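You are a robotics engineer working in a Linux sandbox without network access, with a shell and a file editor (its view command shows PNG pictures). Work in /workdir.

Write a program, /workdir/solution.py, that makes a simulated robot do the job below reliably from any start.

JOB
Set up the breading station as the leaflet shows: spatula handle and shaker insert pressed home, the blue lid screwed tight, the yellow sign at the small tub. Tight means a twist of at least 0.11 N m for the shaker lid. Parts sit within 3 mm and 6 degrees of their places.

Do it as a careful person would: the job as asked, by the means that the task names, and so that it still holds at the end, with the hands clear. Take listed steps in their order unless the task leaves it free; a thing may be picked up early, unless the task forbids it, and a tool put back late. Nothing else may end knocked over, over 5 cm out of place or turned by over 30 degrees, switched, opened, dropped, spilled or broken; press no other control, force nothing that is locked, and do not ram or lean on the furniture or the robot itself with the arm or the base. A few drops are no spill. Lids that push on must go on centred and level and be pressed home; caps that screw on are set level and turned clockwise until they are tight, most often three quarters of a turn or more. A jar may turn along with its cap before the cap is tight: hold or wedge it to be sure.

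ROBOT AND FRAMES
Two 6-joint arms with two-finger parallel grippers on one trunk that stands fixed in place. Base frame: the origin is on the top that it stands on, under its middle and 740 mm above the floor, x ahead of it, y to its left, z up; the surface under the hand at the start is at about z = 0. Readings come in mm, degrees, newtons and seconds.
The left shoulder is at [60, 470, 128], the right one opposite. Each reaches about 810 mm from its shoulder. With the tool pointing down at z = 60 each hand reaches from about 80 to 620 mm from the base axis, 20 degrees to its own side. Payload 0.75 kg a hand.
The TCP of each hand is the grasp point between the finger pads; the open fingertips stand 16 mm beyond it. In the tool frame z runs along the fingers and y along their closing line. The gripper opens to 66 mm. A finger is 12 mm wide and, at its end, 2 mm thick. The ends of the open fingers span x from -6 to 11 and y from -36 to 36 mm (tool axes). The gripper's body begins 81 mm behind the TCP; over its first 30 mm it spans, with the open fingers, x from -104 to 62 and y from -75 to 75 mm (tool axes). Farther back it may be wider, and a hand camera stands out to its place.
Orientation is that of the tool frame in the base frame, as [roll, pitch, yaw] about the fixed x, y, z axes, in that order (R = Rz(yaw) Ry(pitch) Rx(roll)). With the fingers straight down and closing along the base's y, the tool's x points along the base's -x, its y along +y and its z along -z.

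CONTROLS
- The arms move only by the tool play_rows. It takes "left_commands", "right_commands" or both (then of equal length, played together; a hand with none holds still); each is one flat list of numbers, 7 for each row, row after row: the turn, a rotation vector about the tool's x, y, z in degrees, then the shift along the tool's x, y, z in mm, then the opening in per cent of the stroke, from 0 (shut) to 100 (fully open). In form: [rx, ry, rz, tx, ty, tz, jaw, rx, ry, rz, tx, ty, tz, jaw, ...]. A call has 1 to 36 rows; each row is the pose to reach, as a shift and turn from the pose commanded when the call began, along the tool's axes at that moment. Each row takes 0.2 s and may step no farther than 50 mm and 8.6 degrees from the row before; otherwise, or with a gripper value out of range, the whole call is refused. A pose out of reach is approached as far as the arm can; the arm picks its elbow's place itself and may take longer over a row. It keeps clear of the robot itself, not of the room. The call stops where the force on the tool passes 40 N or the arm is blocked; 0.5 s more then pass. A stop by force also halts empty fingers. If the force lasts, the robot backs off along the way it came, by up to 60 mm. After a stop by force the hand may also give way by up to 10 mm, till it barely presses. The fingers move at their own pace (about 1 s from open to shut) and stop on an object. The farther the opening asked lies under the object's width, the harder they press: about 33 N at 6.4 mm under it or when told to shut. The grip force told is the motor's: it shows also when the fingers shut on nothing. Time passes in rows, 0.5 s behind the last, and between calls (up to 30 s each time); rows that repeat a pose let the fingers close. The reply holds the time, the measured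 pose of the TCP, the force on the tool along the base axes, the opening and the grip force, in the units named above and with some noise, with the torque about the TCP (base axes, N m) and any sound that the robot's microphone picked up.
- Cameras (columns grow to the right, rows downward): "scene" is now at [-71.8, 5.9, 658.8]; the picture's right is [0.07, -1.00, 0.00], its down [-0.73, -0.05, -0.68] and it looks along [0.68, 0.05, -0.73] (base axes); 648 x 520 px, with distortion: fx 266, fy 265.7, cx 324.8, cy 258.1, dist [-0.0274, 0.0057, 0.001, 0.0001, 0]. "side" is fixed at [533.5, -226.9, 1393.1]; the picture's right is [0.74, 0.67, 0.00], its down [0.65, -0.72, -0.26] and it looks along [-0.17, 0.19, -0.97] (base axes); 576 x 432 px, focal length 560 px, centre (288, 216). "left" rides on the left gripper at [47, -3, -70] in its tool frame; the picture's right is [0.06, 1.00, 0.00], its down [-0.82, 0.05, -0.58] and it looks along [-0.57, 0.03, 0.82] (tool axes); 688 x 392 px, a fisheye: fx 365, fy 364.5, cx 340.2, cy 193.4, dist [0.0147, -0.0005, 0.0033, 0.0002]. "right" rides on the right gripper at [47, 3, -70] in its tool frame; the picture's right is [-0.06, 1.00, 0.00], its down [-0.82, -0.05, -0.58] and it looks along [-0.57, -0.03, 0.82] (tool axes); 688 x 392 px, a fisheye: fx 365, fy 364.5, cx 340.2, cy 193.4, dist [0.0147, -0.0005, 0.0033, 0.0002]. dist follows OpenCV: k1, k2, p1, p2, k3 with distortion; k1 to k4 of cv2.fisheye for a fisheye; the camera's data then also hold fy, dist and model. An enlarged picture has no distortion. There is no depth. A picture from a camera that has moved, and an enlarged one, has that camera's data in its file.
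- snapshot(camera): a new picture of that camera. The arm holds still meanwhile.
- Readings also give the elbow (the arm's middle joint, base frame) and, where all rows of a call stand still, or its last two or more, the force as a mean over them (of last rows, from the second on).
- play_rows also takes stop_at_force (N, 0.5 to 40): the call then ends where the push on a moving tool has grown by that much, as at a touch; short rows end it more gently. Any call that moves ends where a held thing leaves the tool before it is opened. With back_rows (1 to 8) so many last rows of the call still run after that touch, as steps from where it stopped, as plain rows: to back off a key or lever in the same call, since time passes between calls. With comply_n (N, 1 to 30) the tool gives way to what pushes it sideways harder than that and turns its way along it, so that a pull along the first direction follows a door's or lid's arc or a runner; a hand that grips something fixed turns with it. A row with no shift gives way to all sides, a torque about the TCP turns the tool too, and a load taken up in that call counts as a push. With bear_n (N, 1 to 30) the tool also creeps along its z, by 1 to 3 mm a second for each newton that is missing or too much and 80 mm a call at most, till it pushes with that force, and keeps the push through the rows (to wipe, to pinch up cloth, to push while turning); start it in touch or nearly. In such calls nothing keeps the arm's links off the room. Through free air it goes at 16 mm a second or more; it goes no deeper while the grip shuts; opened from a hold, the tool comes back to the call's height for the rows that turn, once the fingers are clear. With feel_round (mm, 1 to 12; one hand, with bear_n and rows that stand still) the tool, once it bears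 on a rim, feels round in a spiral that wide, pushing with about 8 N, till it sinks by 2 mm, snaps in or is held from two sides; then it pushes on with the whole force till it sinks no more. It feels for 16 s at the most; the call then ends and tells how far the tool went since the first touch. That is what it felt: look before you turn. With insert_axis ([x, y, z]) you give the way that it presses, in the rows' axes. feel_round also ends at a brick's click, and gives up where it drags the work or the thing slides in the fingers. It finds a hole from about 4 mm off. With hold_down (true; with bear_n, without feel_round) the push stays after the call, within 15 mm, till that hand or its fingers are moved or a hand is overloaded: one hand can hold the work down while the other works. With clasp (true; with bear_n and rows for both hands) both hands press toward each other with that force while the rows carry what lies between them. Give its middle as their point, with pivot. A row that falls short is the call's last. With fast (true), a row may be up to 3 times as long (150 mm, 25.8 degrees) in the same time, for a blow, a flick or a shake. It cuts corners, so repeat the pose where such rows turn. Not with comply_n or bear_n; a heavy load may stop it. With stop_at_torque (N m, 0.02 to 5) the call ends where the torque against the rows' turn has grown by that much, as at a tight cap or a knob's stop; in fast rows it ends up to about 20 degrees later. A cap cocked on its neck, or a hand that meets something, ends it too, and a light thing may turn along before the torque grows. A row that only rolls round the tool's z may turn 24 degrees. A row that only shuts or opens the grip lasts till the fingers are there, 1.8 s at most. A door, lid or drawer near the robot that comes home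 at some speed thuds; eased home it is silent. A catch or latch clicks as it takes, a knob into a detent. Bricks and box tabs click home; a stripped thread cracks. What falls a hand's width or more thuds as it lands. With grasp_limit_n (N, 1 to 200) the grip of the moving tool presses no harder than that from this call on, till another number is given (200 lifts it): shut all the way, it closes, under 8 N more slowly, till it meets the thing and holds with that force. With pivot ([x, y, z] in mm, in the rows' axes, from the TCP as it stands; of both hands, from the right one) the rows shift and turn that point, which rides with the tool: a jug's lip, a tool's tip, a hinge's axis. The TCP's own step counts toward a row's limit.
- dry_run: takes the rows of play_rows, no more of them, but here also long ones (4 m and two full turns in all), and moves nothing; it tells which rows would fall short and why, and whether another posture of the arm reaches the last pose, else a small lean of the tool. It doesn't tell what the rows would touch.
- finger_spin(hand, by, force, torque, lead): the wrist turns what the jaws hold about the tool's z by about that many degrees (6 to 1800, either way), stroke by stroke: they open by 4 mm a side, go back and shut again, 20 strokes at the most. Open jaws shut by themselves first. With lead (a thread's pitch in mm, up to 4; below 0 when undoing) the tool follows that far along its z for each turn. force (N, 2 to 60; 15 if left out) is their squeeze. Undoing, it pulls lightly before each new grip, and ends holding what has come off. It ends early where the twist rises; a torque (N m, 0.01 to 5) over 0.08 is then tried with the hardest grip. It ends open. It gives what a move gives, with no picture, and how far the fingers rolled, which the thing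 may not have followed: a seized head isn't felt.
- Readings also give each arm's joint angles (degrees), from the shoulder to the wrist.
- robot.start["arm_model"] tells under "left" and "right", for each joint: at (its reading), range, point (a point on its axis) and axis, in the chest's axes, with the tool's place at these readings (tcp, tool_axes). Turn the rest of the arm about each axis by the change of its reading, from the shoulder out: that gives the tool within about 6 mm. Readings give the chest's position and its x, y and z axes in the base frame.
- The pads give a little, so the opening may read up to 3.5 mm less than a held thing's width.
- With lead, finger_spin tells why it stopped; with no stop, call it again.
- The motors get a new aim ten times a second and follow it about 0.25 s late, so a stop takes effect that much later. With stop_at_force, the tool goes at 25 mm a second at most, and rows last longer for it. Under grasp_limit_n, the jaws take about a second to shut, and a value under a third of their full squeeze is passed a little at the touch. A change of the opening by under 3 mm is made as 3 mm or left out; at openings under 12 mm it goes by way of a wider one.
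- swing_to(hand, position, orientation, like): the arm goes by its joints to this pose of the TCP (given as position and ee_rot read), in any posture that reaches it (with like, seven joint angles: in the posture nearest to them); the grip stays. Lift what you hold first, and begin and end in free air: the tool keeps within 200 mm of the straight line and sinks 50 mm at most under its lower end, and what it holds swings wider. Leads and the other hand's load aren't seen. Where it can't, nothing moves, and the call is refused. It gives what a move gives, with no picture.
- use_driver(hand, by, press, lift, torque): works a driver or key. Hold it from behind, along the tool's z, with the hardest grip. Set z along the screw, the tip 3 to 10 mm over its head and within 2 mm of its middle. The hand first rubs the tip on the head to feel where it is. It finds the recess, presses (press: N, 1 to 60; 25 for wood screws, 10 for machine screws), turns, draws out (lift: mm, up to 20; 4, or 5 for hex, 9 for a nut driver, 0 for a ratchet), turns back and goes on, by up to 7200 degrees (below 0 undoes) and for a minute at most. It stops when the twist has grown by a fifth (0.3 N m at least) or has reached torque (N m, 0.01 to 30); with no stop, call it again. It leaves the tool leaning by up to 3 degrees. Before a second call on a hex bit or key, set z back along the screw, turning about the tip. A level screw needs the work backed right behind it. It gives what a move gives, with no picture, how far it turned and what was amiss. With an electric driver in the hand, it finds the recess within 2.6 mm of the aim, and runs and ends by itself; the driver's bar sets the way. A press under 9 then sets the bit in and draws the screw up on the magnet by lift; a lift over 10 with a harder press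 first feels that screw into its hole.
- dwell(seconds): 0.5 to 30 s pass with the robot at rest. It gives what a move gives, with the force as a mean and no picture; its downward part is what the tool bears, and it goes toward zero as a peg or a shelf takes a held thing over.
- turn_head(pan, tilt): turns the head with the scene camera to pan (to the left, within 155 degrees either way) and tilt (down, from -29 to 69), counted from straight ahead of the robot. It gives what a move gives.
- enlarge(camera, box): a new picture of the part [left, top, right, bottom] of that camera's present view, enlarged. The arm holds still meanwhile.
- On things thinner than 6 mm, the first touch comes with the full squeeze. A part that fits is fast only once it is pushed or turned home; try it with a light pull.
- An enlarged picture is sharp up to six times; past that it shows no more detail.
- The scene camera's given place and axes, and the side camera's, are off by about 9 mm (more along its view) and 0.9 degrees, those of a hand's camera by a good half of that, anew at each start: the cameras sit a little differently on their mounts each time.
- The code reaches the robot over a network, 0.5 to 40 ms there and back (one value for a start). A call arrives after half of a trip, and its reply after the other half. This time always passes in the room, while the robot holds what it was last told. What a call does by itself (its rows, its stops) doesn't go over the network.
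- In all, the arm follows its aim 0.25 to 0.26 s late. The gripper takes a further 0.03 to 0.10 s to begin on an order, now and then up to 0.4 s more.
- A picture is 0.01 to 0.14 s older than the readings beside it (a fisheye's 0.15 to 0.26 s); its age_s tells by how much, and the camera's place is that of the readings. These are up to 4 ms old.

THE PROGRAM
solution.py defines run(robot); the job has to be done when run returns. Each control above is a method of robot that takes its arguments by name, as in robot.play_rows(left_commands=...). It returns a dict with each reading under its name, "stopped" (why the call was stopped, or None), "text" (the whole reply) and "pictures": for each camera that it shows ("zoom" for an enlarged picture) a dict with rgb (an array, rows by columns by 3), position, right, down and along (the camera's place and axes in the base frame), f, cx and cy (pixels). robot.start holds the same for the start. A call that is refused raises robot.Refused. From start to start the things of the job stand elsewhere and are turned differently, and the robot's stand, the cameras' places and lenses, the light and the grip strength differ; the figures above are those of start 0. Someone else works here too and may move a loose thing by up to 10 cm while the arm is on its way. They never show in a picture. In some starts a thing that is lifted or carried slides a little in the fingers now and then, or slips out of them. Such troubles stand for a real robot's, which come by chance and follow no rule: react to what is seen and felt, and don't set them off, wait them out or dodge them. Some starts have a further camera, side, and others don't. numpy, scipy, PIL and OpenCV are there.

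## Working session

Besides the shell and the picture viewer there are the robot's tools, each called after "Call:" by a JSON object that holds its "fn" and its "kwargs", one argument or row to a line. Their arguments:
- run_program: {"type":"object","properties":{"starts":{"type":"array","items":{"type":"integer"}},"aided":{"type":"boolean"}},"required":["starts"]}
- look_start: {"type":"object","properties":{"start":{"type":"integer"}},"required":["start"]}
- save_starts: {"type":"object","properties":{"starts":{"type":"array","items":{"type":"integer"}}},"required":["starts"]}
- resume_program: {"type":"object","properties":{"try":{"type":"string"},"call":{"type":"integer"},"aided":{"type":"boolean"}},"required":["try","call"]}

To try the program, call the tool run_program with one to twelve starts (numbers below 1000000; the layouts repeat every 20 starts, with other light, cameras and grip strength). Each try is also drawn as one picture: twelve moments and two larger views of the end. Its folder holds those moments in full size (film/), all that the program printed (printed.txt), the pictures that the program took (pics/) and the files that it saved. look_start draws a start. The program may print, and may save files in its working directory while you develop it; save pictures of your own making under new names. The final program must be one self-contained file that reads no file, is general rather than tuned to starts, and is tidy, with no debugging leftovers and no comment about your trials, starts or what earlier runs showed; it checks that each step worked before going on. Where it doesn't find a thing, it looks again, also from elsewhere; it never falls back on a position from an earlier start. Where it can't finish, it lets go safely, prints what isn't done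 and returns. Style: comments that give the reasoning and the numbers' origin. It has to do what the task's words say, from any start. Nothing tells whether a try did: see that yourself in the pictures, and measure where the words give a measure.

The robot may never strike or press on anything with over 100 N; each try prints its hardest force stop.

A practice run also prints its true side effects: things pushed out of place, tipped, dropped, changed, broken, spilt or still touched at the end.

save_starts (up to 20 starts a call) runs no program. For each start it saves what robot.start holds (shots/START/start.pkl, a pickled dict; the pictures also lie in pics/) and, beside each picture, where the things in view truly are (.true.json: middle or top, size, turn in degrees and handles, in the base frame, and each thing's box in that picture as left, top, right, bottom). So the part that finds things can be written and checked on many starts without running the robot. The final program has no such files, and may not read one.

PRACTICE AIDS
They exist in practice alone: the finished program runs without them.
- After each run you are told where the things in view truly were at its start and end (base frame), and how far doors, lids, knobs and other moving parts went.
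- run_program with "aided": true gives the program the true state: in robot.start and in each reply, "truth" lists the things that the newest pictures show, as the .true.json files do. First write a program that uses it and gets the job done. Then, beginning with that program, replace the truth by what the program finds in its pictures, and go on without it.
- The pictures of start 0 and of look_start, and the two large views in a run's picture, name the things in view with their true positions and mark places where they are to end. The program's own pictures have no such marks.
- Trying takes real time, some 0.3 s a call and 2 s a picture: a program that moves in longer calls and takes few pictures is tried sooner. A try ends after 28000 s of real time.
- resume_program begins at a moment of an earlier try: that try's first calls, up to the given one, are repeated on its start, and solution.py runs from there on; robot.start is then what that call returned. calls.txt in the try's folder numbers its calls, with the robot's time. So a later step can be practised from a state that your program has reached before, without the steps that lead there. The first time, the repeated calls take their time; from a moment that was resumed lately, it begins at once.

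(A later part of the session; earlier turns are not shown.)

```bash
cd /workdir && cat src/f_arm.py src/g_sight.py
```

```text
# ---------------------------------------------------------------------------------------------
# The arms. "Joints" are always the true angles; the readings lack the zeros that the belief finds.
# ---------------------------------------------------------------------------------------------

class Trouble(Exception):
    """A step did not go as planned."""


class Arm:
    def __init__(self, cell, name):
        self.cell, self.name, self.camera = cell, name, name + " camera"
        start, belief = cell.robot.start, cell.belief
        self.model = Kinematics(start["arm_model"][name], np.array(start["chest position"]))
        self.linkage = Linkage(name + " foot", self.model)
        self.take(start)
        self.mount = inverse(self.reading) @ Lens(start["pictures"][name]).stated
        # Spreads of the errors of foot, joint zeros, link lengths and camera mount, as calibrations of both arms gave them.
        foot, axes = carried(-self.model.shoulder), in_axes(self.mount)
        belief.put(name + " foot", Frame(None, np.eye(4)), foot @ scatter_of(3, 3, 3, 0.45, 0.45, 0.45) @ foot.T)
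        belief.put(name, self.linkage, scatter_of(1.1, 1.1, 1.1, 2.4, 1.4, 2.4, 1.3, 1.3))
        belief.put(self.camera, Frame(name, self.mount), axes @ scatter_of(3, 3, 5.5, 0.36, 0.36, 0.36) @ axes.T)
        self.heading, self.jaw = np.zeros(6), self.opening
        self.command = self.command_for(self.joints, self.heading)

    def take(self, reply):
        angles = Rotation.from_euler("xyz", reply[self.name + "_ee_rot"], degrees=True)
        self.reading = pose(reply[self.name + "_position"], angles.as_matrix())
        self.linkage.reading = self.model.joints(self.reading)
        self.opening = reply[self.name + "_grip_width"]

    @property
    def joints(self):
        return self.linkage.joints

    @property
    def tool(self):
        return self.cell.belief.pose(self.name)

    @property
    def load(self):
        return next((name for name in THINGS if name in self.cell.belief.frames and self.cell.belief.frames[name].parent == self.name), None)

    def tool_at(self, joints):
        return self.cell.belief.pose(self.linkage.parent) @ self.linkage.true.tool(joints)

    def joints_for(self, tool):
        return self.linkage.true.joints(inverse(self.cell.belief.pose(self.linkage.parent)) @ tool)

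    def strain(self, joints):
        """0 in an easy posture, rising toward a straight or folded elbow, a straight wrist or a joint's end."""
        reading = joints - self.linkage.zeros
        spare = np.minimum(reading - self.model.limits[:, 0], self.model.limits[:, 1] - reading).min()
        shares = np.array([(70 - reading[2]) / 36, (reading[2] - 135) / 20, (40 - reading[4]) / 22, (25 - spare) / 19])
        return np.inf if shares.max() > 1 else 3 * (np.maximum(shares, 0) ** 2).sum()

    def blocks(self, joints, opening):
        """The fingers' blocks, and those of the gripper's body and the two links."""
        tool, points, axes = self.linkage.true.chain(joints)
        links = [beam(points[k], points[k + 1], axes[1], 80, 90) for k in (1, 2)]
        foot = self.cell.belief.pose(self.linkage.parent)
        return apply(foot @ tool, finger_blocks(round(opening))), apply(foot, np.r_[apply(tool, BODY), links])

    def command_for(self, joints, heading):
        """What the motors must be told so that the joints come to rest here after moving in the given directions.
        They sag in proportion to the moment arms of upper arm, forearm and hand (in m), and friction holds them
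        back by a band; both were fitted to readings of slow moves."""
        tool, points, axes = self.model.chain(joints)
        masses = np.array([points[1:3].mean(0), points[2:4].mean(0), apply(tool, [-8, 0, -110])])
        beyond = np.arange(6)[:, None] < [2, 4, 6]
        moment = (np.einsum("ijk,ik->ij", np.cross(masses - points[:, None], -Z), axes) * beyond).sum(1) / 1000
        band = np.array([0.22, 0.18 + 0.57 * abs(moment[1]), 0.5, 0.12, 0.1, 0.3])
        return joints - self.linkage.zeros - moment * [0, 1.24, 1.38, 3.2, 4.1, -4.0] + band * heading

    def play(self, commands, **options):
        start = inverse(self.model.tool(self.command))
        steps = [start @ self.model.tool(command) for command in commands]
        rows = [np.r_[turn_of(step), step[:3, 3], np.clip(100 * self.jaw / STROKE, 0, 100)] for step in steps]
        self.command = commands[-1]
        return self.cell.call("play_rows", **{self.name + "_commands": np.ravel(rows).tolist()}, **options)

    def spaced(self, stations, step, angle=7.0):
        """Joint angles from the first station (left out) to the last, with the tool's steps within the limits."""
        out = []
        for a, b in zip(stations, stations[1:]):
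            rates = np.array([self.model.jacobian(a + (b - a) * share) @ (b - a) for share in (0, 0.25, 0.5, 0.75, 1)])
            count = 1.05 * (np.linalg.norm(rates.reshape(-1, 2, 3), axis=2) / [step, angle]).max()
            out += list(np.linspace(a, b, int(count) + 2)[1:])
        return out

    def follow(self, stations, step=40.0, touching=False, **options):
        """Runs through joint stations at step mm a row. Returns why it was stopped, or None."""
        before, commands, heading = self.joints, [self.command], self.heading
        path = self.spaced([before] + list(stations), step, min(7.0, step / 2))
        for a, b in zip([before] + path, path):
            heading = np.where(np.abs(b - a) > 0.01, np.sign(b - a), heading)
            commands += self.spaced([commands[-1], self.command_for(b, heading)], 49.0, 8.3)
        commands, stopped = commands[1:], None
        while commands and not stopped:
            # The rows of one call are all counted from its start, so it stays well under half a turn.
            first = self.model.tool(self.command)
            far = [np.linalg.norm(difference(first, self.model.tool(command))[3:]) > 100 for command in commands[:36]]
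            count = far.index(True) if any(far) else len(far)
            reply = self.play(commands[:count], **options)
            stopped = reply["stopped"] or next((key for key in reply if "out of reach" in key), None)
            commands = commands[count:]
        self.heading = heading
        if stopped or not touching:
            self.resync(np.abs(self.joints - before) > 0.15 if not stopped else True)
        return stopped

    def resync(self, sliding=True):
        """A joint that has just slid lies at the edge of its band, and any other within it; that tells the command."""
        ahead, behind = self.command_for(self.joints, 1.5), self.command_for(self.joints, -1.5)
        self.command = np.where(sliding, self.command_for(self.joints, self.heading), np.clip(self.command, behind, ahead))

    def line(self, goal, start=None):
        """Joint stations along a straight way of the tool."""
        start = self.tool if start is None else start
        count = int(np.linalg.norm(goal[:3, 3] - start[:3, 3]) / 25) + 1
        return [self.joints_for(between(start, goal, (k + 1) / count)) for k in range(count)]

    def nudge(self, shift, point=None, **options):
        """A fine shift of a point that rides with the tool. The wrist's joints stick and slip by half a degree,
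        so only the three big joints move."""
        rates = self.linkage.true.jacobian(self.joints)
        if point is not None:
            rates = carried(point - self.tool[:3, 3]) @ rates
        before, change = self.joints, np.r_[np.linalg.solve(rates[:3, :3], shift), 0, 0, 0]
        moving = np.abs(change) > 0.025
        self.heading = np.where(moving, np.sign(change), self.heading)
        goal = np.where(moving, self.command_for(before + change, self.heading), self.command)
        reply = self.play(self.spaced([self.command, goal], 5.0) + [goal], **options)
        if reply["stopped"]:
            self.resync()
        return reply["stopped"], moving & (np.abs(self.joints - before) > 0.1)

    def settle_at(self, goal, tolerance, point=(0, 0, 0)):
        """Brings a point (tool axes) to where it lies with the tool at goal, in free air."""
        for _ in range(4):
            at = apply(self.tool, point)
            miss = apply(goal, point) - at
            note(f"      settle {self.name} {miss.round(1)} turn {difference(self.tool, goal)[3:].round(1)}")  #DBG
            if np.linalg.norm(miss) < tolerance:
                break
            stopped, sliding = self.nudge(miss, at)
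            if stopped:
                raise Trouble(f"the {self.name} hand met something")
            self.resync(sliding)

    def grip(self, opening, **options):
        self.jaw = opening
        return self.play([self.command] * 2, **options)


# ---------------------------------------------------------------------------------------------
# Sight: taking pictures, following known things in them, and seeking things that are not known.
# ---------------------------------------------------------------------------------------------

GOOD_MATCH = 0.45  # true matches reach 0.5 to 0.9, chance ones stay under 0.4
SUPPORTS = {"board": BOARD_TOP, "utensil tray": TRAY_FLOOR, "tub tray": TRAY_FLOOR}
FURNITURE = (*SUPPORTS, "leaflet")
IN_STANDS = ("spatula head", "spatula handle", "yellow sign", "orange sign")  # these may lean a little
WORK_MIDDLE = np.array([400.0, 0, 0])  # of the table's part that the arms reach


class Cell:
    """The robot with its belief."""

    def __init__(self, robot):
        self.robot, self.belief, self.at_rest, self.sounds = robot, Belief(), True, ""
        self.arms = {name: Arm(self, name) for name in ("left", "right")}
        self.lenses = {name: Lens(robot.start["pictures"][name]) for name in ("scene", "left", "right")}
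        self.belief.put("head", Frame(None, self.lenses["scene"].stated), np.zeros((6, 6)))
        self.belief.put("scene camera", Frame("head", np.eye(4)), scatter_of(6, 6, 10, 0.7, 0.7, 0.7))

    def call(self, control, **arguments):
        reply = getattr(self.robot, control)(**arguments)
        for arm in self.arms.values():
            before = arm.linkage.reading
            arm.take(reply)
            # What the error model leaves out grows with the way that the joints have gone.
            way = np.abs(arm.linkage.reading - before).sum()
            self.belief.loosen(arm.name, way / 100 * scatter_of(0.04, 0.04, 0.04, 0.08, 0.08, 0.08, 0, 0))
        self.at_rest = control == "dwell"
        return reply

    def other(self, arm):
        return self.arms["left" if arm.name == "right" else "right"]

    def picture(self, camera, around=None):
        """A picture, enlarged about some points if they are given; its pose is the belief's frame "view"."""
        if not self.at_rest:
            self.call("dwell", seconds=0.5)  # the arm still creeps by half a millimetre when a move returns
        box = None if around is None else self.box(camera, around)
        if box is None:
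            picture = Picture(self.robot.snapshot(camera=camera)["pictures"][camera])
        else:
            picture = Picture(self.robot.enlarge(camera=camera, box=box)["pictures"]["zoom"])
        if camera == "scene" and box is None:
            self.belief.frames["head"].local = picture.stated
        nominal = self.belief.pose("head") if camera == "scene" else self.arms[camera].reading @ self.arms[camera].mount
        aim = pose(rotation=(inverse(nominal) @ picture.stated)[:3, :3])
        shake = (0.05, 0.01) if camera == "scene" else (0.25, 0.07)
        self.belief.put("view", Frame(camera + " camera", aim), scatter_of(*np.repeat(shake, 3)))
        note_picture(self, camera, picture)  #DBG
        return picture

    def box(self, camera, points):
        lens, local = self.lenses[camera], apply(inverse(self.belief.pose(camera + " camera")), points)
        pixels = lens.project(local)
        half = np.maximum(np.ptp(pixels, axis=0) / 2 + 6, lens.size.min() / 12)
        if local[:, 2].min() < 20 or half.max() > 0.45 * lens.size.min():
            return None
        middle = np.clip((pixels.min(0) + pixels.max(0)) / 2, half, lens.size - half)
        return np.r_[middle - half, middle + half].tolist()

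    def corners(self, name, margin=0.0):
        thing = THINGS[name]
        return apply(self.belief.pose(name), thing.corners + margin * np.sign(thing.corners - thing.middle))

    def screens(self, but, behind):
        """Faces of all that may hide something, but for one thing or pair of fingers and the arm behind the camera."""
        faces = [apply(self.belief.pose(name), THINGS[name].shape.faces) for name in self.belief.things() if name != but]
        for arm in self.arms.values():
            if arm.name != but:
                faces.append(apply(arm.tool, finger_shape(arm.opening).faces))
            if arm is not behind:
                faces.append(faces_of(arm.blocks(arm.joints, arm.opening)[1]))
        return np.concatenate(faces)

    def screens_in_view(self, but):
        behind = next((arm for arm in self.arms.values() if self.belief.rides_on("view", arm.name)), None)
        return apply(inverse(self.belief.pose("view")), self.screens(but, behind))

    def fit(self, picture, name, narrow=False):
        """Matches a thing, or a hand's fingers, near where the belief has it. Returns the match and what learn needs."""
        shape = finger_shape(self.arms[name].opening) if name in self.arms else THINGS[name].shape
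        place, slope = self.belief.relative(name, "view")
        # No shape is exact, so each view of it has a small error of its own.
        own = (0.35, 0.4) if name in self.arms else (0.6, 0.2) if name in (*STANDS, "leaflet") else (0.15, 0.12)
        scatter = slope @ self.belief.covariance @ slope.T + scatter_of(*np.repeat(own, 3))
        if narrow:
            found = Match(picture, shape, place, scatter, self.screens_in_view(name), np.zeros(6))
        else:
            found = match(picture, shape, place, scatter, self.screens_in_view(name))
        note_match(self, picture, name, found, place)  #DBG
        return found, slope, scatter

    def observe(self, picture, name):
        """Learns from a thing in a picture. True if it is there, False if it is not, None if the picture cannot tell."""
        found, slope, scatter = self.fit(picture, name)
        if found is None or found.count < 25:
            return None
        if found.quality < GOOD_MATCH or found.surprise > 40:
            return False
        self.belief.learn(slope, scatter, found.information, found.evidence)
        return True

    def look(self, camera, names, around=None):
        picture = self.picture(camera, around)
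        return {name: self.observe(picture, name) for name in names if name in self.belief.frames}

    def ground(self, points):
        """Height of the table, tray or board at some points."""
        height = np.zeros(len(points))
        for name, level in SUPPORTS.items():
            if name in self.belief.frames:
                local = apply(inverse(self.belief.pose(name)), points)
                height[(np.abs(local[:, :2]) < THINGS[name].high[:2]).all(1)] = level
        return height

    def candidates(self, picture, name, middle, radius, rest):
        """Poses within a circle of the table, turned about the vertical from a resting pose, where a thing's colour and
        outline fit the picture. Each comes with its score and with the coarseness of the grid that was tried."""
        thing, view = THINGS[name], inverse(self.belief.pose("view"))
        corners = apply(rest, thing.corners)
        rest = shifted(rest, -np.r_[corners.mean(0)[:2], corners[:, 2].min()])
        pixel = apply(view, np.r_[middle[:2], 0])[2] / picture.focal[0]
        cell = int(2 ** np.clip(np.round(np.log2(np.sort(thing.high - thing.low)[1] / pixel / 16)), 1, 4))
        pitch = cell * pixel
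        ticks = np.arange(-radius, radius + 1, pitch)
        grid = np.array(np.meshgrid(ticks, ticks, 0)).reshape(3, -1).T
        grid = grid[np.linalg.norm(grid, axis=1) <= radius] + np.r_[middle[:2], 0]
        ground = self.ground(grid)
        if name in FURNITURE:
            grid = grid[(ground == 0) & (np.abs(grid[:, 0] - WORK_MIDDLE[0]) < 300)]
        else:
            grid[:, 2] = ground
        grid = grid[picture.inside(picture.project(apply(view, grid + apply(rest, thing.middle))))]
        if name in TINTS and len(grid):
            spots = apply(rest, thing.middle + np.outer([-0.3, 0, 0.3], Z) * thing.high[2])
            pixels = picture.project(apply(view, grid[:, None] + spots))
            tint = cv2.blur(picture.tinted(TINTS[name]), (3 * cell,) * 2 if name in FURNITURE else (3, 3))
            grid = grid[tint[tuple(np.clip(pixels, 0, picture.size - 1).astype(int).T[::-1])].max(0) > 0.3]
        period = thing.period if tilt_of(rest) < 1 else 360
        turns = int(np.radians(period) * np.linalg.norm(np.ptp(corners, axis=0)[:2]) / 2.5 / pitch) + 1
        found = []
        for yaw in np.arange(turns if len(grid) else 0) * period / turns:
            turned, anchor = pose(rotation=Z * yaw) @ rest, np.median(grid, axis=0)
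            place = view @ shifted(turned, anchor)
            outline = Outline(picture, thing.shape, place, np.zeros((0, 4, 3)), count=120, margin=-500)
            if len(outline.points) < 12:
                continue
            shifts = (grid - anchor) @ view[:3, :3].T
            better = np.argsort(-outline.slid_scores(place, shifts, cell, every=4))[:100 + len(grid) // 20]
            scores = outline.slid_scores(place, shifts[better], cell)
            found += [(scores[k], shifted(turned, grid[better[k]]), (pitch, period / turns)) for k in np.argsort(-scores)[:12]]
        return found

    def seek(self, picture, name, middle, radius, rests=(np.eye(4),), tries=4):
        """The best pose for a thing in a picture as (quality, pose), or None. The belief is left as it was."""
        found = sorted((c for rest in rests for c in self.candidates(picture, name, middle, radius, rest)), key=lambda c: -c[0])
        known, view = self.belief.traced("view")
        screens, tried, best = self.screens_in_view(name), [], None
        for score, guess, (pitch, step) in found:
            corners = apply(guess, THINGS[name].corners)
            if any(np.linalg.norm(corners - other, axis=1).max() < 3 * pitch for other in tried) or self.taken(name, guess, 1.5 * pitch):
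                continue
            if len(tried) == tries or (best and score < 0.75 * found[0][0]):
                break
            tried.append(corners)
            # The grid took up the camera's error across the table, but not that of its height and tilt.
            slope = np.diag([0, 0, 1, 1, 1, 0]) @ carried(guess[:3, 3] - known[:3, 3]) @ view
            scatter = slope @ self.belief.covariance @ slope.T + scatter_of(0.7 * pitch, 0.7 * pitch, 1, 1, 1, 0.7 * step + 0.1)
            place = inverse(known) @ guess
            fit = match(picture, THINGS[name].shape, place, in_axes(known).T @ scatter @ in_axes(known), screens, keep=1)
            note(f"      seek {name} {guess[:3, 3].round()} {yaw_of(guess):.0f} {score:.2f} -> {fit and round(fit.quality, 2)}")  #DBG
            if fit is not None and fit.count >= 25 and fit.quality > (best[0] if best else GOOD_MATCH):
                best = fit.quality, known @ moved(place, fit.step)
        return best

    def taken(self, name, place, slack):
        """Whether a thing at this pose would lie in another one; trays, board and leaflet don't share any ground."""
        if name in FURNITURE:
            others = [apply(self.belief.pose(other), THINGS[other].corners * [1, 1, 50]) for other in self.belief.things()
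                      if other != name and other in FURNITURE]
            return bool(others) and least_gap(apply(place, THINGS[name].corners * [1, 1, 50])[None], np.array(others)) < -10 - slack
        others = self.belief.blocks([other for other in self.belief.things() if other not in (name, *SUPPORTS)])
        return len(others) > 0 and least_gap(apply(place, THINGS[name].blocks), others) < -4 - slack

    def enter(self, picture, name, place):
        """Puts a thing that was found into the belief, as well known as the picture shows it and resting on its ground."""
        view = self.belief.pose("view")
        self.belief.put(name, Frame("view", inverse(view) @ place), scatter_of(8, 8, 15, 2, 2, 2))
        found, slope, scatter = self.fit(picture, name, narrow=True)
        if found.count:
            self.belief.learn(slope, scatter, found.information, found.evidence)
        self.belief.hang(name, None)
        place = self.belief.pose(name)
        up = np.argmax(np.abs(place[2, :3]))
        level = pose(rotation=np.degrees(np.cross(place[:3, up] * np.sign(place[2, up]), Z)))[:3, :3] @ place[:3, :3]
        height = (0 if name in FURNITURE else self.ground(place[None, :3, 3])[0]) - (THINGS[name].corners @ level[2]).min()
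        play = (0.2, 0.05, 0.05) if name in FURNITURE else (0.6, 1.5, 1.5) if name in IN_STANDS else (0.6, 0.3, 0.3)
        self.belief.assume(name, None, pose(np.r_[place[:2, 3], height], level), scatter_of(1e3, 1e3, *play, 1e3))
        note(f"   enter {name} {self.belief.pose(name)[:3, 3].round(1)} {yaw_of(self.belief.pose(name)):.1f}")  #DBG
```

```bash
cd /workdir && cat src/h_plan.py src/i_job.py
```

```text
# ---------------------------------------------------------------------------------------------
# Planning: which hand takes a thing how, and by which way an arm gets somewhere.
# ---------------------------------------------------------------------------------------------

class Grasp:
    """The tool in a thing's axes. The fingers close along closing and reach depth past point; lean turns them
    about the closing line, away from straight down."""

    def __init__(self, point, closing, width, depth, lean, cost=0.0):
        closing = unit(closing)
        along = turn(closing * lean) @ unit(closing * closing[2] - Z)
        axes = np.c_[np.cross(closing, along), closing, along]
        self.pad = np.array([3.0, 0, TIP - depth])  # the fingers' ends lie 3 mm toward the camera
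        self.pose = pose(point - axes @ self.pad, axes)
        self.width, self.cost = width, cost + (lean / 70) ** 2
        self.opening, self.release = min(width + 22, STROKE), width + 8

    def spun(self, angle):
        out = copy.copy(self)
        out.pose, out.spin = pose(rotation=Z * angle) @ self.pose, angle
        return out


def leans(most, step):
    return np.arange(-most, most + 1, step)


def wall_grasps(side, height):
    outward = [0, 1, -4.5 / (height - 6)]
    return [Grasp([along, side / 2 - 2.7, height - 11], np.multiply(outward, way), 2.7, 10, lean, abs(along) / 15)
            for along in (0, -15, 15) for way in (1, -1) for lean in leans(45, 15)]


def sign_grasps():
    return ([Grasp([0, 0, 30], X, 50, 8, lean, 0.5) for lean in leans(50, 10)]
            + [Grasp([along, 0, 36], Y, 5, depth, lean, (12 - depth) / 5 + abs(along) / 30)
               for along in (0, -16, 16) for depth in (4, 12) for lean in leans(48, 12)])


GRASPS = {
    "spatula head": [Grasp([along, 0, 63], Y, 10.9, 8, lean, abs(along) / 40) for along in (0, -15, 15) for lean in leans(60, 10)]
    + [Grasp([0, 0, 62], X, 47.6, 8, lean, 1.0) for lean in leans(60, 15)],
    "spatula handle": [Grasp([0, 0, height], Y, 6, 10, lean, height / 100) for height in (55, 70, 90, 120, 155) for lean in leans(90, 15)],
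    "shaker": [Grasp([0, 0, 50], Y, 49.5, 12, lean) for lean in leans(60, 10)],
    "insert": [Grasp([0, 0, 7], Y, 39, 3, lean, abs(lean) / 20) for lean in leans(36, 6)],
    "lid": [Grasp([0, 0, 15], Y, 49.2, 8, lean, abs(lean) / 30) for lean in leans(36, 6)],
    "sifter": [Grasp([0, 0, 48], Y, 22.4, 8, lean, abs(lean) / 30) for lean in leans(40, 10)],
    "small tub": wall_grasps(105, 44), "large tub": wall_grasps(130, 50),
    "yellow sign": sign_grasps(), "orange sign": sign_grasps(),
}
# The table, and the trunk with the room that the robot keeps round it.
FIXED = np.array([block(2000, 3000, -50, 0, x=500), block(130, 130, 0, 750)])
BACK = pose((0, 0, -45))  # from here the open fingers go in along their length, and to here they draw back


def cheapest(options, surcharge):
    """The option (bound, ...) with the least bound plus surcharge, which is slow to tell and never below 0."""
    best = np.inf, None
    for option in sorted(options, key=lambda option: option[0]):
        if option[0] >= best[0]:
            break
        cost = option[0] + surcharge(option)
        if cost < best[0]:
            best = cost, option
    return best


def tightness(room):
    return np.inf if room < 1 else 0.3 * max(0.0, 7 - room)


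class Planner:
    def __init__(self, cell):
        self.cell, self.belief = cell, cell.belief

    def obstacles(self, but=(), arm=None):
        """Blocks of all that stands about, and of the given arm with its load."""
        loose = [name for name in self.belief.things() if name not in but and not any(
            self.belief.rides_on(name, other.name) for other in self.cell.arms.values() if other is not arm)]
        return np.concatenate([FIXED, self.belief.blocks(loose)] + (list(arm.blocks(arm.joints, arm.opening)) if arm else []))

    def room(self, arm, joints, opening, obstacles, load=None):
        """The least gap to the obstacles; body and links, less well known than the fingers, count as 6 mm thicker."""
        fingers, body = arm.blocks(joints, opening)
        if load is not None:
            fingers = np.r_[fingers, apply(arm.tool_at(joints), load)]
        return min(least_gap(fingers, obstacles), least_gap(body, obstacles, 46) - 6)

    def stances(self, name, place, rise, obstacles, picking):
        """All ways to hold a thing at a pose and rise above it, as (strain, arm, kind of grasp, grasp, tightness)."""
        out = []
        for arm, (kind, base) in itertools.product(self.cell.arms.values(), enumerate(GRASPS[name])):
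            for angle in range(0, 360, THINGS[name].period or 15):
                grasp = base.spun(angle)
                tool = place @ grasp.pose
                if tool[2, 2] > 0.2 or np.linalg.norm(tool[:3, 3] - tool[:3, 2] * arm.model.hand - arm.model.shoulder) > 600:
                    continue
                postures = [arm.joints_for(t) for t in (tool, tool @ BACK, shifted(tool, Z * rise))]
                strain = max(arm.strain(joints) for joints in postures)
                if strain < np.inf and self.fits(name, kind):
                    opening = grasp.opening if picking else grasp.release
                    tight = functools.cache(functools.partial(self.tightness_of, arm, postures, opening, obstacles))
                    out.append((strain + grasp.cost / 2, arm, kind, grasp, tight))
        return out

    def tightness_of(self, arm, postures, opening, obstacles):
        return tightness(min(self.room(arm, joints, opening, obstacles) for joints in postures))

    @staticmethod
    @functools.cache
    def fits(name, kind):
        grasp = GRASPS[name][kind]
        return least_gap(apply(grasp.pose, BODY), THINGS[name].blocks) > 6

    def transfer(self, name, seat, rises, keep_facing):
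        """How to bring a thing to its seat: (arm, grasp), the second hand's (arm, grasp, meeting place) or None,
        and the angle by which the thing will sit turned in its seat, as its symmetry allows."""
        obstacles = self.obstacles(but=[name])
        picks = self.stances(name, self.belief.pose(name), rises[0], obstacles, True)
        places = self.stances(name, seat, rises[1], obstacles, False)
        turned = 0.0 if THINGS[name].period == 0 else np.inf if keep_facing else 4.0
        direct = [(a[0] + b[0] + (turned if a[3].spin != b[3].spin else 0), a, b) for a in picks for b in places if a[1:3] == b[1:3]]
        cost, option = cheapest(direct, lambda option: option[1][4]() + option[2][4]())
        plan = option and (option[1][1::2][:2], None, option[2][3].spin - option[1][3].spin)
        note(f"   plan {name}: {len(picks)} picks {len(places)} places, direct {cost:.1f}")  #DBG
        extra = 3.0  # a second grasp is a second chance of a mishap
        if cost > extra + 1:
            picks, places = ([s for s in sorted(stances, key=lambda s: s[0])[:150] if s[4]() < np.inf] for stances in (picks, places))
            pairs = [(extra + a[0] + b[0] + a[4]() + b[4](), a, b) for a in picks for b in places if a[1] is not b[1]]
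            meetings = {}

            def surcharge(option):
                price, meetings[option[1][3], option[2][3]] = self.meeting(name, option[1][1], option[1][3], option[2][1], option[2][3], obstacles)
                return price

            other, option = cheapest([pair for pair in pairs if pair[0] < cost], surcharge)
            note(f"   plan {name}: handover {other:.1f} after {len(meetings)}")  #DBG
            if other < cost:
                first, second = option[1:]
                plan = (first[1], first[3]), (second[1], second[3], meetings[first[3], second[3]]), 0
        if plan is None:
            raise Trouble(f"no way to take the {name}")
        return plan

    def meeting(self, name, giver, held, taker, grasp, obstacles):
        """Cost and pose of the thing for handing it from one grasp to another, low over the table's middle."""
        def hand(which, place):
            return apply(place, np.r_[finger_blocks(round(which.opening)), BODY])

        apart = least_gap(hand(held, held.pose), hand(grasp, grasp.pose))
        if apart < 4:
            return np.inf, None
        apart = min(apart, least_gap(hand(held, held.pose @ BACK), hand(grasp, grasp.pose)),
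                    least_gap(hand(held, held.pose), hand(grasp, grasp.pose @ BACK)))
        options = []
        for x, y, z, yaw in itertools.product((310, 370), (-70, 0, 70), (70, 120), range(0, 360, 30)):
            place = flat_pose(x, y, z, yaw)
            tools = [(giver, place @ held.pose), (taker, place @ grasp.pose)]
            if all(np.linalg.norm(tool[:3, 3] - tool[:3, 2] * arm.model.hand - arm.model.shoulder) < 570 for arm, tool in tools):
                postures = [arm.joints_for(tool) for arm, tool in tools]
                options.append((giver.strain(postures[0]) + taker.strain(postures[1]) + (z - 70) / 200, place, postures))

        def surcharge(option):
            _, place, (mine, yours) = option
            load = apply(inverse(held.pose), THINGS[name].blocks)
            room = min(self.room(giver, mine, held.opening, obstacles, load), self.room(taker, yours, grasp.opening, obstacles),
                       least_gap(giver.blocks(mine, held.opening)[1], taker.blocks(yours, grasp.opening)[1]))
            return 0.0 if room > 18 else np.inf

        cost, option = cheapest(options, surcharge)
        return cost + tightness(apart - 3), option and option[1]

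    def route(self, arm, goal):
        """Joint stations by which an arm gets to the goal's joint angles with 15 mm of room, or near its ends with what they have."""
        start, obstacles = arm.joints, self.obstacles(arm=self.cell.other(arm))
        opening = max(arm.opening, arm.jaw)
        load = arm.load and apply(self.belief.frames[arm.load].local, THINGS[arm.load].blocks)
        ends = [(arm.tool_at(joints), self.room(arm, joints, opening, obstacles, load)) for joints in (start, goal)]

        def clear(stations):
            path = arm.spaced(stations, 20.0, 5.0)
            for k in sorted(range(len(path)), key=lambda k: -((k + 1) & -(k + 1))):  # coarse to fine
                tool = arm.tool_at(path[k])
                need = min([15.0] + [room - 1 + 0.1 * np.linalg.norm(tool[:3, 3] - end[:3, 3]) for end, room in ends])
                if self.room(arm, path[k], opening, obstacles, load) < need:
                    return False
            return True

        ways = [[arm.joints_for(shifted(end, Z * rise)) for (end, _), rise in zip(ends, rises) if rise]
                for rises in itertools.product((0, 30, 70, 140), repeat=2)]
        random = np.random.default_rng(0)
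        for _ in range(120):
            spread = random.uniform(0.2, 1) * np.array([20, 20, 20, 15, 15, 15])
            ways.append([start + (goal - start) * share + [0, -12, 0, 0, 0, 0] + random.normal(size=6) * spread
                         for share in ([0.5], [0.15, 0.85])[random.integers(2)]])
        ways = [[start] + way + [goal] for way in ways if all(arm.strain(joints) < np.inf for joints in way)]
        for stations in sorted(ways, key=lambda way: np.linalg.norm(np.diff(way, axis=0) * [8, 8, 6, 3, 3, 2], axis=1).sum()):
            if clear(stations):
                note(f"      route {arm.name} via {len(stations) - 2}; ends {ends[0][1]:.0f} {ends[1][1]:.0f}")  #DBG
                return stations[1:]
        raise Trouble(f"no free way for the {arm.name} hand")

    def aimed(self, arm, target, yaw, dip, distance):
        """The tool's pose that points its camera, which looks 35 degrees aside from the fingers, at a target."""
        tool = tool_down((0, 0, 0), yaw, 55 - dip)
        camera = tool @ self.belief.frames[arm.camera].local
        return shifted(tool, target - camera[:3, 2] * distance - camera[:3, 3])

    def outlook(self, arm, points):
        """Joint angles from which an arm's camera sees some points, from low down and across the head's line of sight."""
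        target, head = points.mean(0), self.belief.pose("scene camera")
        obstacles = self.obstacles(arm=self.cell.other(arm))
        faces, options = self.cell.screens(arm.name, arm), []
        for yaw, dip, distance in itertools.product(range(0, 360, 20), (15, 30, 45), (240, 320, 400)):
            tool = self.aimed(arm, target, yaw, dip, distance)
            camera, joints = tool @ self.belief.frames[arm.camera].local, arm.joints_for(tool)
            parallel = (camera[:3, 2] @ unit(target - head[:3, 3])) ** 2
            cost = arm.strain(joints) / 3 + 2 * parallel + dip / 60 + distance / 500 + np.abs(joints - arm.joints).max() / 200
            options.append((cost, joints, camera))

        def surcharge(option):
            _, joints, camera = option
            if self.room(arm, joints, STROKE, obstacles) < 35:
                return np.inf
            own = faces_of(np.concatenate(arm.blocks(joints, STROKE)))
            return sum(4 * hidden(apply(inverse(eye), points), apply(inverse(eye), screens)).mean()
                       for eye, screens in ((camera, faces), (head, own)))

        option = cheapest(options, surcharge)[1]
        return option and option[1]


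# ---------------------------------------------------------------------------------------------
# The job, in the leaflet's order.
# ---------------------------------------------------------------------------------------------

class Seat:
    """Where a part belongs: on which base, where its foot lies there, how deep it goes in, and by how much it
    may be off as it enters (the gap round it and the chamfers that lead it in)."""

    def __init__(self, base, foot, depth, play):
        self.base, self.local, self.depth, self.play = base, pose(foot), depth, play


def on_board(name, play):
    x, y, _, _, top, _ = HOLDERS[name]
    return Seat("board", (x, y, BOARD_TOP), top - BOARD_TOP, play)


SEATS = {
    "spatula head": on_board("spatula head", 2.6),
    "spatula handle": Seat("spatula head", (0, 0, 55), 20, 1.2),
    "shaker": on_board("shaker", 2.8),
    "insert": Seat("shaker", (0, 0, 82.6), 8, 1.5),
    "lid": Seat("shaker", (0, 0, 72), 21, 2.0),
    "small tub": on_board("small tub", 4.0),
    "large tub": on_board("large tub", 4.0),
    "sifter": Seat("large tub", (0, 0, 3), 47, 4.0),
    "yellow sign": on_board("yellow sign", 2.5),
    "orange sign": on_board("orange sign", 2.5),
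}
CARGO = {"utensil tray": ["sifter", "shaker", "lid", "insert", "spatula head", "spatula handle"],
         "tub tray": ["large tub", "small tub", "yellow sign", "orange sign"]}


class Job:
    def __init__(self, robot):
        self.cell = Cell(robot)
        self.belief, self.planner, self.arms = self.cell.belief, Planner(self.cell), self.cell.arms

    # ----- Moving about

    def travel(self, arm, joints):
        stopped = arm.follow(self.planner.route(arm, joints), 30.0 if arm.load else 45.0)
        if stopped:
            raise Trouble(f"the {arm.name} arm was stopped on its way: {stopped}")

    def slide(self, arm, goal, step=15.0, **options):
        stopped = arm.follow(arm.line(goal), step, **options)
        if stopped:
            raise Trouble(f"the {arm.name} hand was stopped: {stopped}")

    @staticmethod
    def resting(arm):
        """Beside its shoulder an arm hides nothing and is in nobody's way."""
        side = np.sign(arm.model.shoulder[1])
        return arm.joints_for(tool_down(arm.model.shoulder + [110, 130 * side, 150], 40 * side))

    def rest(self, arm):
        if np.abs(arm.joints - self.resting(arm)).max() > 10:
            self.travel(arm, self.resting(arm))

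    # ----- Getting to know the place

    def clear_view(self):
        """Nothing is known yet, so the hands draw in and up, well over the tallest part (174 mm), before they swing aside."""
        for arm in self.arms.values():
            out = (arm.tool[:3, 3] - arm.model.shoulder) * [1, 1, 0]
            high = arm.model.shoulder * [1, 1, 0] + unit(out) * min(np.linalg.norm(out), 400) + 280 * Z
            arm.jaw = STROKE
            arm.follow([arm.joints_for(pose(high, arm.tool[:3, :3])), self.resting(arm)], 45.0)
        self.cell.call("turn_head", pan=5, tilt=58)

    def find_all(self):
        cell = self.cell
        for name in ("board", "leaflet"):
            picture = cell.picture("scene")
            found = cell.seek(picture, name, WORK_MIDDLE, 450)
            if found is None:
                raise Trouble(f"the {name} is not to be seen")
            cell.enter(picture, name, found[1])
            if name == "board":
                cell.look("scene", [name], cell.corners(name, 10))
        trays = list(STANDS)
        while trays:
            # From afar the trays look alike; their stands tell them apart in an enlarged picture.
            rough = cell.seek(cell.picture("scene"), trays[0], WORK_MIDDLE, 650)
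            if rough is None:
                raise Trouble("a tray is not to be seen")
            picture = cell.picture("scene", apply(rough[1], block(260, 350, 0, 60)))
            fits = {name: cell.seek(picture, name, rough[1][:3, 3], 12, tries=2) for name in trays}
            tray = max(trays, key=lambda name: fits[name][0] if fits[name] else 0)
            if fits[tray] is None:
                raise Trouble("a tray is not to be seen")
            trays.remove(tray)
            cell.enter(picture, tray, fits[tray][1])
            for name in CARGO[tray]:
                found = cell.seek(picture, name, self.belief.pose(tray)[:3, 3], 190, tries=3)
                if found:
                    cell.enter(picture, name, self.facing(name, found[1], self.belief.pose(tray)))

    @staticmethod
    def facing(name, place, like):
        """Of the poses that look the same, the one that is turned most like another."""
        off = yaw_of(inverse(like) @ place)
        return place @ pose(rotation=Z * (wrap(off, THINGS[name].period or 1e-6) - off))

    def calibrate(self, arm):
        """Three views of known things in different postures tell the arm's errors to a few millimetres."""
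        side, board = np.sign(arm.model.shoulder[1]), self.belief.pose("board")[:3, 3]
        tray = min(STANDS, key=lambda name: np.linalg.norm(self.belief.pose(name)[:3, 3] - arm.model.shoulder))
        for target, yaw, dip, distance, marks in ((board, -70, 42, 460, ["board"]), (board, -105, 35, 470, ["board"]),
                                                  (self.belief.pose(tray)[:3, 3], -25, 65, 360, [tray, *CARGO[tray][:2]])):
            self.travel(arm, arm.joints_for(self.planner.aimed(arm, target, yaw * side, dip, distance)))
            self.cell.look(arm.name, [arm.name, *marks])
            self.cell.look("scene", [arm.name], self.fingers(arm))
            note_state(self)  #DBG

    @staticmethod
    def fingers(arm):
        return apply(arm.tool, block(40, arm.opening + 50, -45, TIP + 10))

    # ----- Taking a thing

    def landmarks(self, name):
        """The two standing things nearest to a thing."""
        others = [other for other in self.belief.things() if other not in (name, "leaflet")
                  and not any(self.belief.rides_on(other, hand) for hand in self.arms)]
        return sorted(others, key=lambda other: least_gap(self.belief.blocks([name]), self.belief.blocks([other]), 300))[:2]

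    def take(self, arm, name, grasp):
        """Takes a thing from where it stands, or from the other hand."""
        arm.jaw = grasp.opening
        self.travel(arm, arm.joints_for(self.belief.pose(name) @ grasp.pose @ BACK))
        self.belief.loosen(name, scatter_of(1.5, 1.5, 0.2, 0.3, 0.3, 1.5))
        seen = [self.cell.look("scene", [name, arm.name], np.r_[self.cell.corners(name, 8), self.fingers(arm)])[name],
                self.cell.look(arm.name, [name, *self.landmarks(name)])[name]]
        note_state(self, name, arm)  #DBG
        if not any(seen):
            raise Trouble(f"the {name} is not where it was")
        goal = self.belief.pose(name) @ grasp.pose
        stopped = arm.follow([arm.joints_for(goal @ pose((0, 0, -depth))) for depth in (36, 18, 0)], 15.0)
        if stopped:
            raise Trouble(f"the {arm.name} hand was stopped: {stopped}")
        arm.settle_at(goal, 1.0, grasp.pad)
        reply = arm.grip(0)
        note(f"   gripped {name}: {arm.opening} {reply[arm.name + '_gripper_force']}")  #DBG
        if abs(arm.opening - grasp.width + 1.5) > 4:
            raise Trouble(f"the fingers did not get the {name}")
        # The pads centre it between them and square it to their faces; along them it stays where it was.
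        self.belief.hang(name, arm.name)
        lever = carried(self.belief.frames[name].local[:3, 3] - grasp.pad)
        self.belief.loosen(name, lever @ scatter_of(1, 3, 1, 4, 2, 4) @ lever.T)
        self.belief.assume(name, arm.name, inverse(grasp.pose), lever @ scatter_of(9, 0.7, 9, 1.5, 15, 1.5) @ lever.T)
        arm.grasp = grasp

    def let_go(self, arm, opening):
        arm.grip(opening)
        self.slide(arm, arm.tool @ BACK)

    def rise_for(self, name):
        """How far a thing has to be lifted to be clear of all round it."""
        obstacles, blocks = self.planner.obstacles(but=[name]), self.belief.blocks([name])
        return next((rise for rise in range(20, 90, 5) if least_gap(blocks + Z * rise, obstacles) > 15), 90)

    def may_have_slid(self, arm, amount=1.0):
        """A held thing can slide along the pads and turn about their closing line."""
        lever = carried(self.belief.frames[arm.load].local[:3, 3] - arm.grasp.pad)
        self.belief.loosen(arm.load, amount ** 2 * lever @ scatter_of(2, 0.3, 2, 0.7, 3, 0.7) @ lever.T)

    # ----- Setting a thing in its seat

    def seat_pose(self, name, spin=0.0):
        return self.belief.pose(SEATS[name].base) @ SEATS[name].local @ pose(rotation=Z * spin)

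    def mouth(self, name):
        """Points round the opening that a part goes into, and round the part's foot just above it."""
        seat, size = SEATS[name], THINGS[name].high[:2] * 2
        return apply(self.seat_pose(name), block(*(size + 3), seat.depth + 1, seat.depth + 14))

    def inspect(self, name, cameras, arm=None):
        """Looks at a part and its seat. True if any camera saw the part."""
        base, seen = SEATS[name].base, []
        around = np.r_[self.cell.corners(name, 8), self.mouth(name) + 25 * unit(self.mouth(name) - self.mouth(name).mean(0))]
        marks = [name, base] if base == "board" else [name, base, "board"]
        for camera in cameras:
            own = arm is not None and camera == arm.name
            seen.append(self.cell.look(camera, marks[1:] + marks[:1] if camera != "scene" else marks, None if own else around)[name])
        note_state(self, name, arm)  #DBG
        return any(seen)

    def miss(self, name, spin):
        """Shift and turn from the part's pose to its pose in the seat."""
        return difference(self.belief.pose(name), self.seat_pose(name, spin))

    def tool_for(self, arm, spin, height):
        return shifted(self.seat_pose(arm.load, spin), Z * height) @ inverse(self.belief.frames[arm.load].local)

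    def line_up(self, arm, spin):
        """Brings the held part to just above its seat, checked by sight. Returns the cameras that see it there."""
        name, other = arm.load, self.cell.other(arm)
        seat = SEATS[name]
        self.travel(arm, arm.joints_for(self.tool_for(arm, spin, seat.depth + 22)))
        cameras = ["scene", arm.name]
        if seat.play < 3.5:
            outlook = self.planner.outlook(other, self.mouth(name))
            if outlook is not None:
                other.jaw = STROKE
                self.travel(other, outlook)
                self.cell.look(other.name, ["board"])
                cameras.append(other.name)
        self.may_have_slid(arm)
        if not self.inspect(name, cameras, arm):
            raise Trouble(f"the {name} is not seen in the fingers")
        for attempt in range(5):
            goal, miss = self.tool_for(arm, spin, seat.depth + 4), self.miss(name, spin)
            foot = self.belief.frames[name].local[:3, 3]
            if attempt == 0 or np.linalg.norm(miss[3:5 if THINGS[name].period == 0 else 6]) > 1.5:
                self.slide(arm, goal, 8.0)
            arm.settle_at(shifted(self.seat_pose(name, spin), Z * (seat.depth + 4)) @ inverse(self.belief.frames[name].local), seat.play / 4, foot)
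            self.may_have_slid(arm, 0.3)
            self.inspect(name, cameras, arm)
            miss = self.miss(name, spin)
            note(f"   lined up {name}: {miss.round(1)}")  #DBG
            if np.linalg.norm(miss[:2]) < seat.play / 2.5 and np.linalg.norm(miss[3:5 if THINGS[name].period == 0 else 6]) < 2.5:
                break
        return cameras

    def height(self, name):
        return -self.miss(name, 0)[2]

    def set_down(self, arm, spin):
        name = arm.load
        seat = SEATS[name]
        cameras = self.line_up(arm, spin)
        checkpoint(self, f"lined up {name}", spin=spin, cameras=cameras)  #DBG
        self.lower(arm, spin, cameras)

    def lower(self, arm, spin, cameras):
        name = arm.load
        seat = SEATS[name]
        down = arm.tool[2, :3] * -1
        if name in ("spatula handle", "insert", "lid"):
            arm.nudge(-Z * 7, self.belief.pose(name)[:3, 3])
            note(f"   touched {name}: {self.miss(name, spin).round(1)}")  #DBG
            for force in (6, 15, 28)[:1 if name == "lid" else 3]:
                arm.play([arm.command] * 5, bear_n=force, insert_axis=down.tolist())
                arm.resync()
                note(f"   bore {force} {name}: {self.miss(name, spin).round(1)}")  #DBG
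                self.may_have_slid(arm, 0.5)
                self.inspect(name, cameras, arm)
                note(f"   seen {name}: {self.miss(name, spin).round(1)}")  #DBG
        else:
            arm.nudge(-Z * 9, self.belief.pose(name)[:3, 3])
            note(f"   entered {name}: {self.miss(name, spin).round(1)}")  #DBG
            arm.follow(arm.line(self.tool_for(arm, spin, -1.5)), 8.0, touching=True)
            note(f"   lowered {name}: {self.miss(name, spin).round(1)}")  #DBG
        self.belief.hang(name, seat.base)
        self.let_go(arm, arm.grasp.release)
        self.belief.loosen(name, scatter_of(1, 1, 2, 1.5, 1.5, 1.5))
        self.inspect(name, cameras, arm)
        note(f"   RESULT {name}: {self.miss(name, spin).round(1)}")  #DBG

    def bring(self, name):
        rise = self.rise_for(name)
        (arm, grasp), second, spin = self.planner.transfer(name, self.seat_pose(name), (rise, SEATS[name].depth + 22), "sign" in name)
        self.rest(self.cell.other(arm))
        self.take(arm, name, grasp)
        self.slide(arm, shifted(arm.tool, Z * rise))
        if second:
            taker, grasp, meeting = second
            self.travel(arm, arm.joints_for(meeting @ inverse(self.belief.frames[name].local)))
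            self.may_have_slid(arm)
            self.cell.look("scene", [name, arm.name], np.r_[self.cell.corners(name, 15), self.fingers(arm)])
            self.cell.look(arm.name, [name])
            self.take(taker, name, grasp)
            self.let_go(arm, arm.grasp.opening)
            arm = taker
        self.set_down(arm, spin)

    def run(self):
        self.clear_view()
        self.find_all()
        for arm in self.arms.values():
            self.calibrate(arm)
            self.rest(arm)
        for name in SEATS:
            checkpoint(self, f"before {name}")  #DBG
            self.bring(name)
        for arm in self.arms.values():
            self.rest(arm)


def run(robot):
    Job(robot).run()
```

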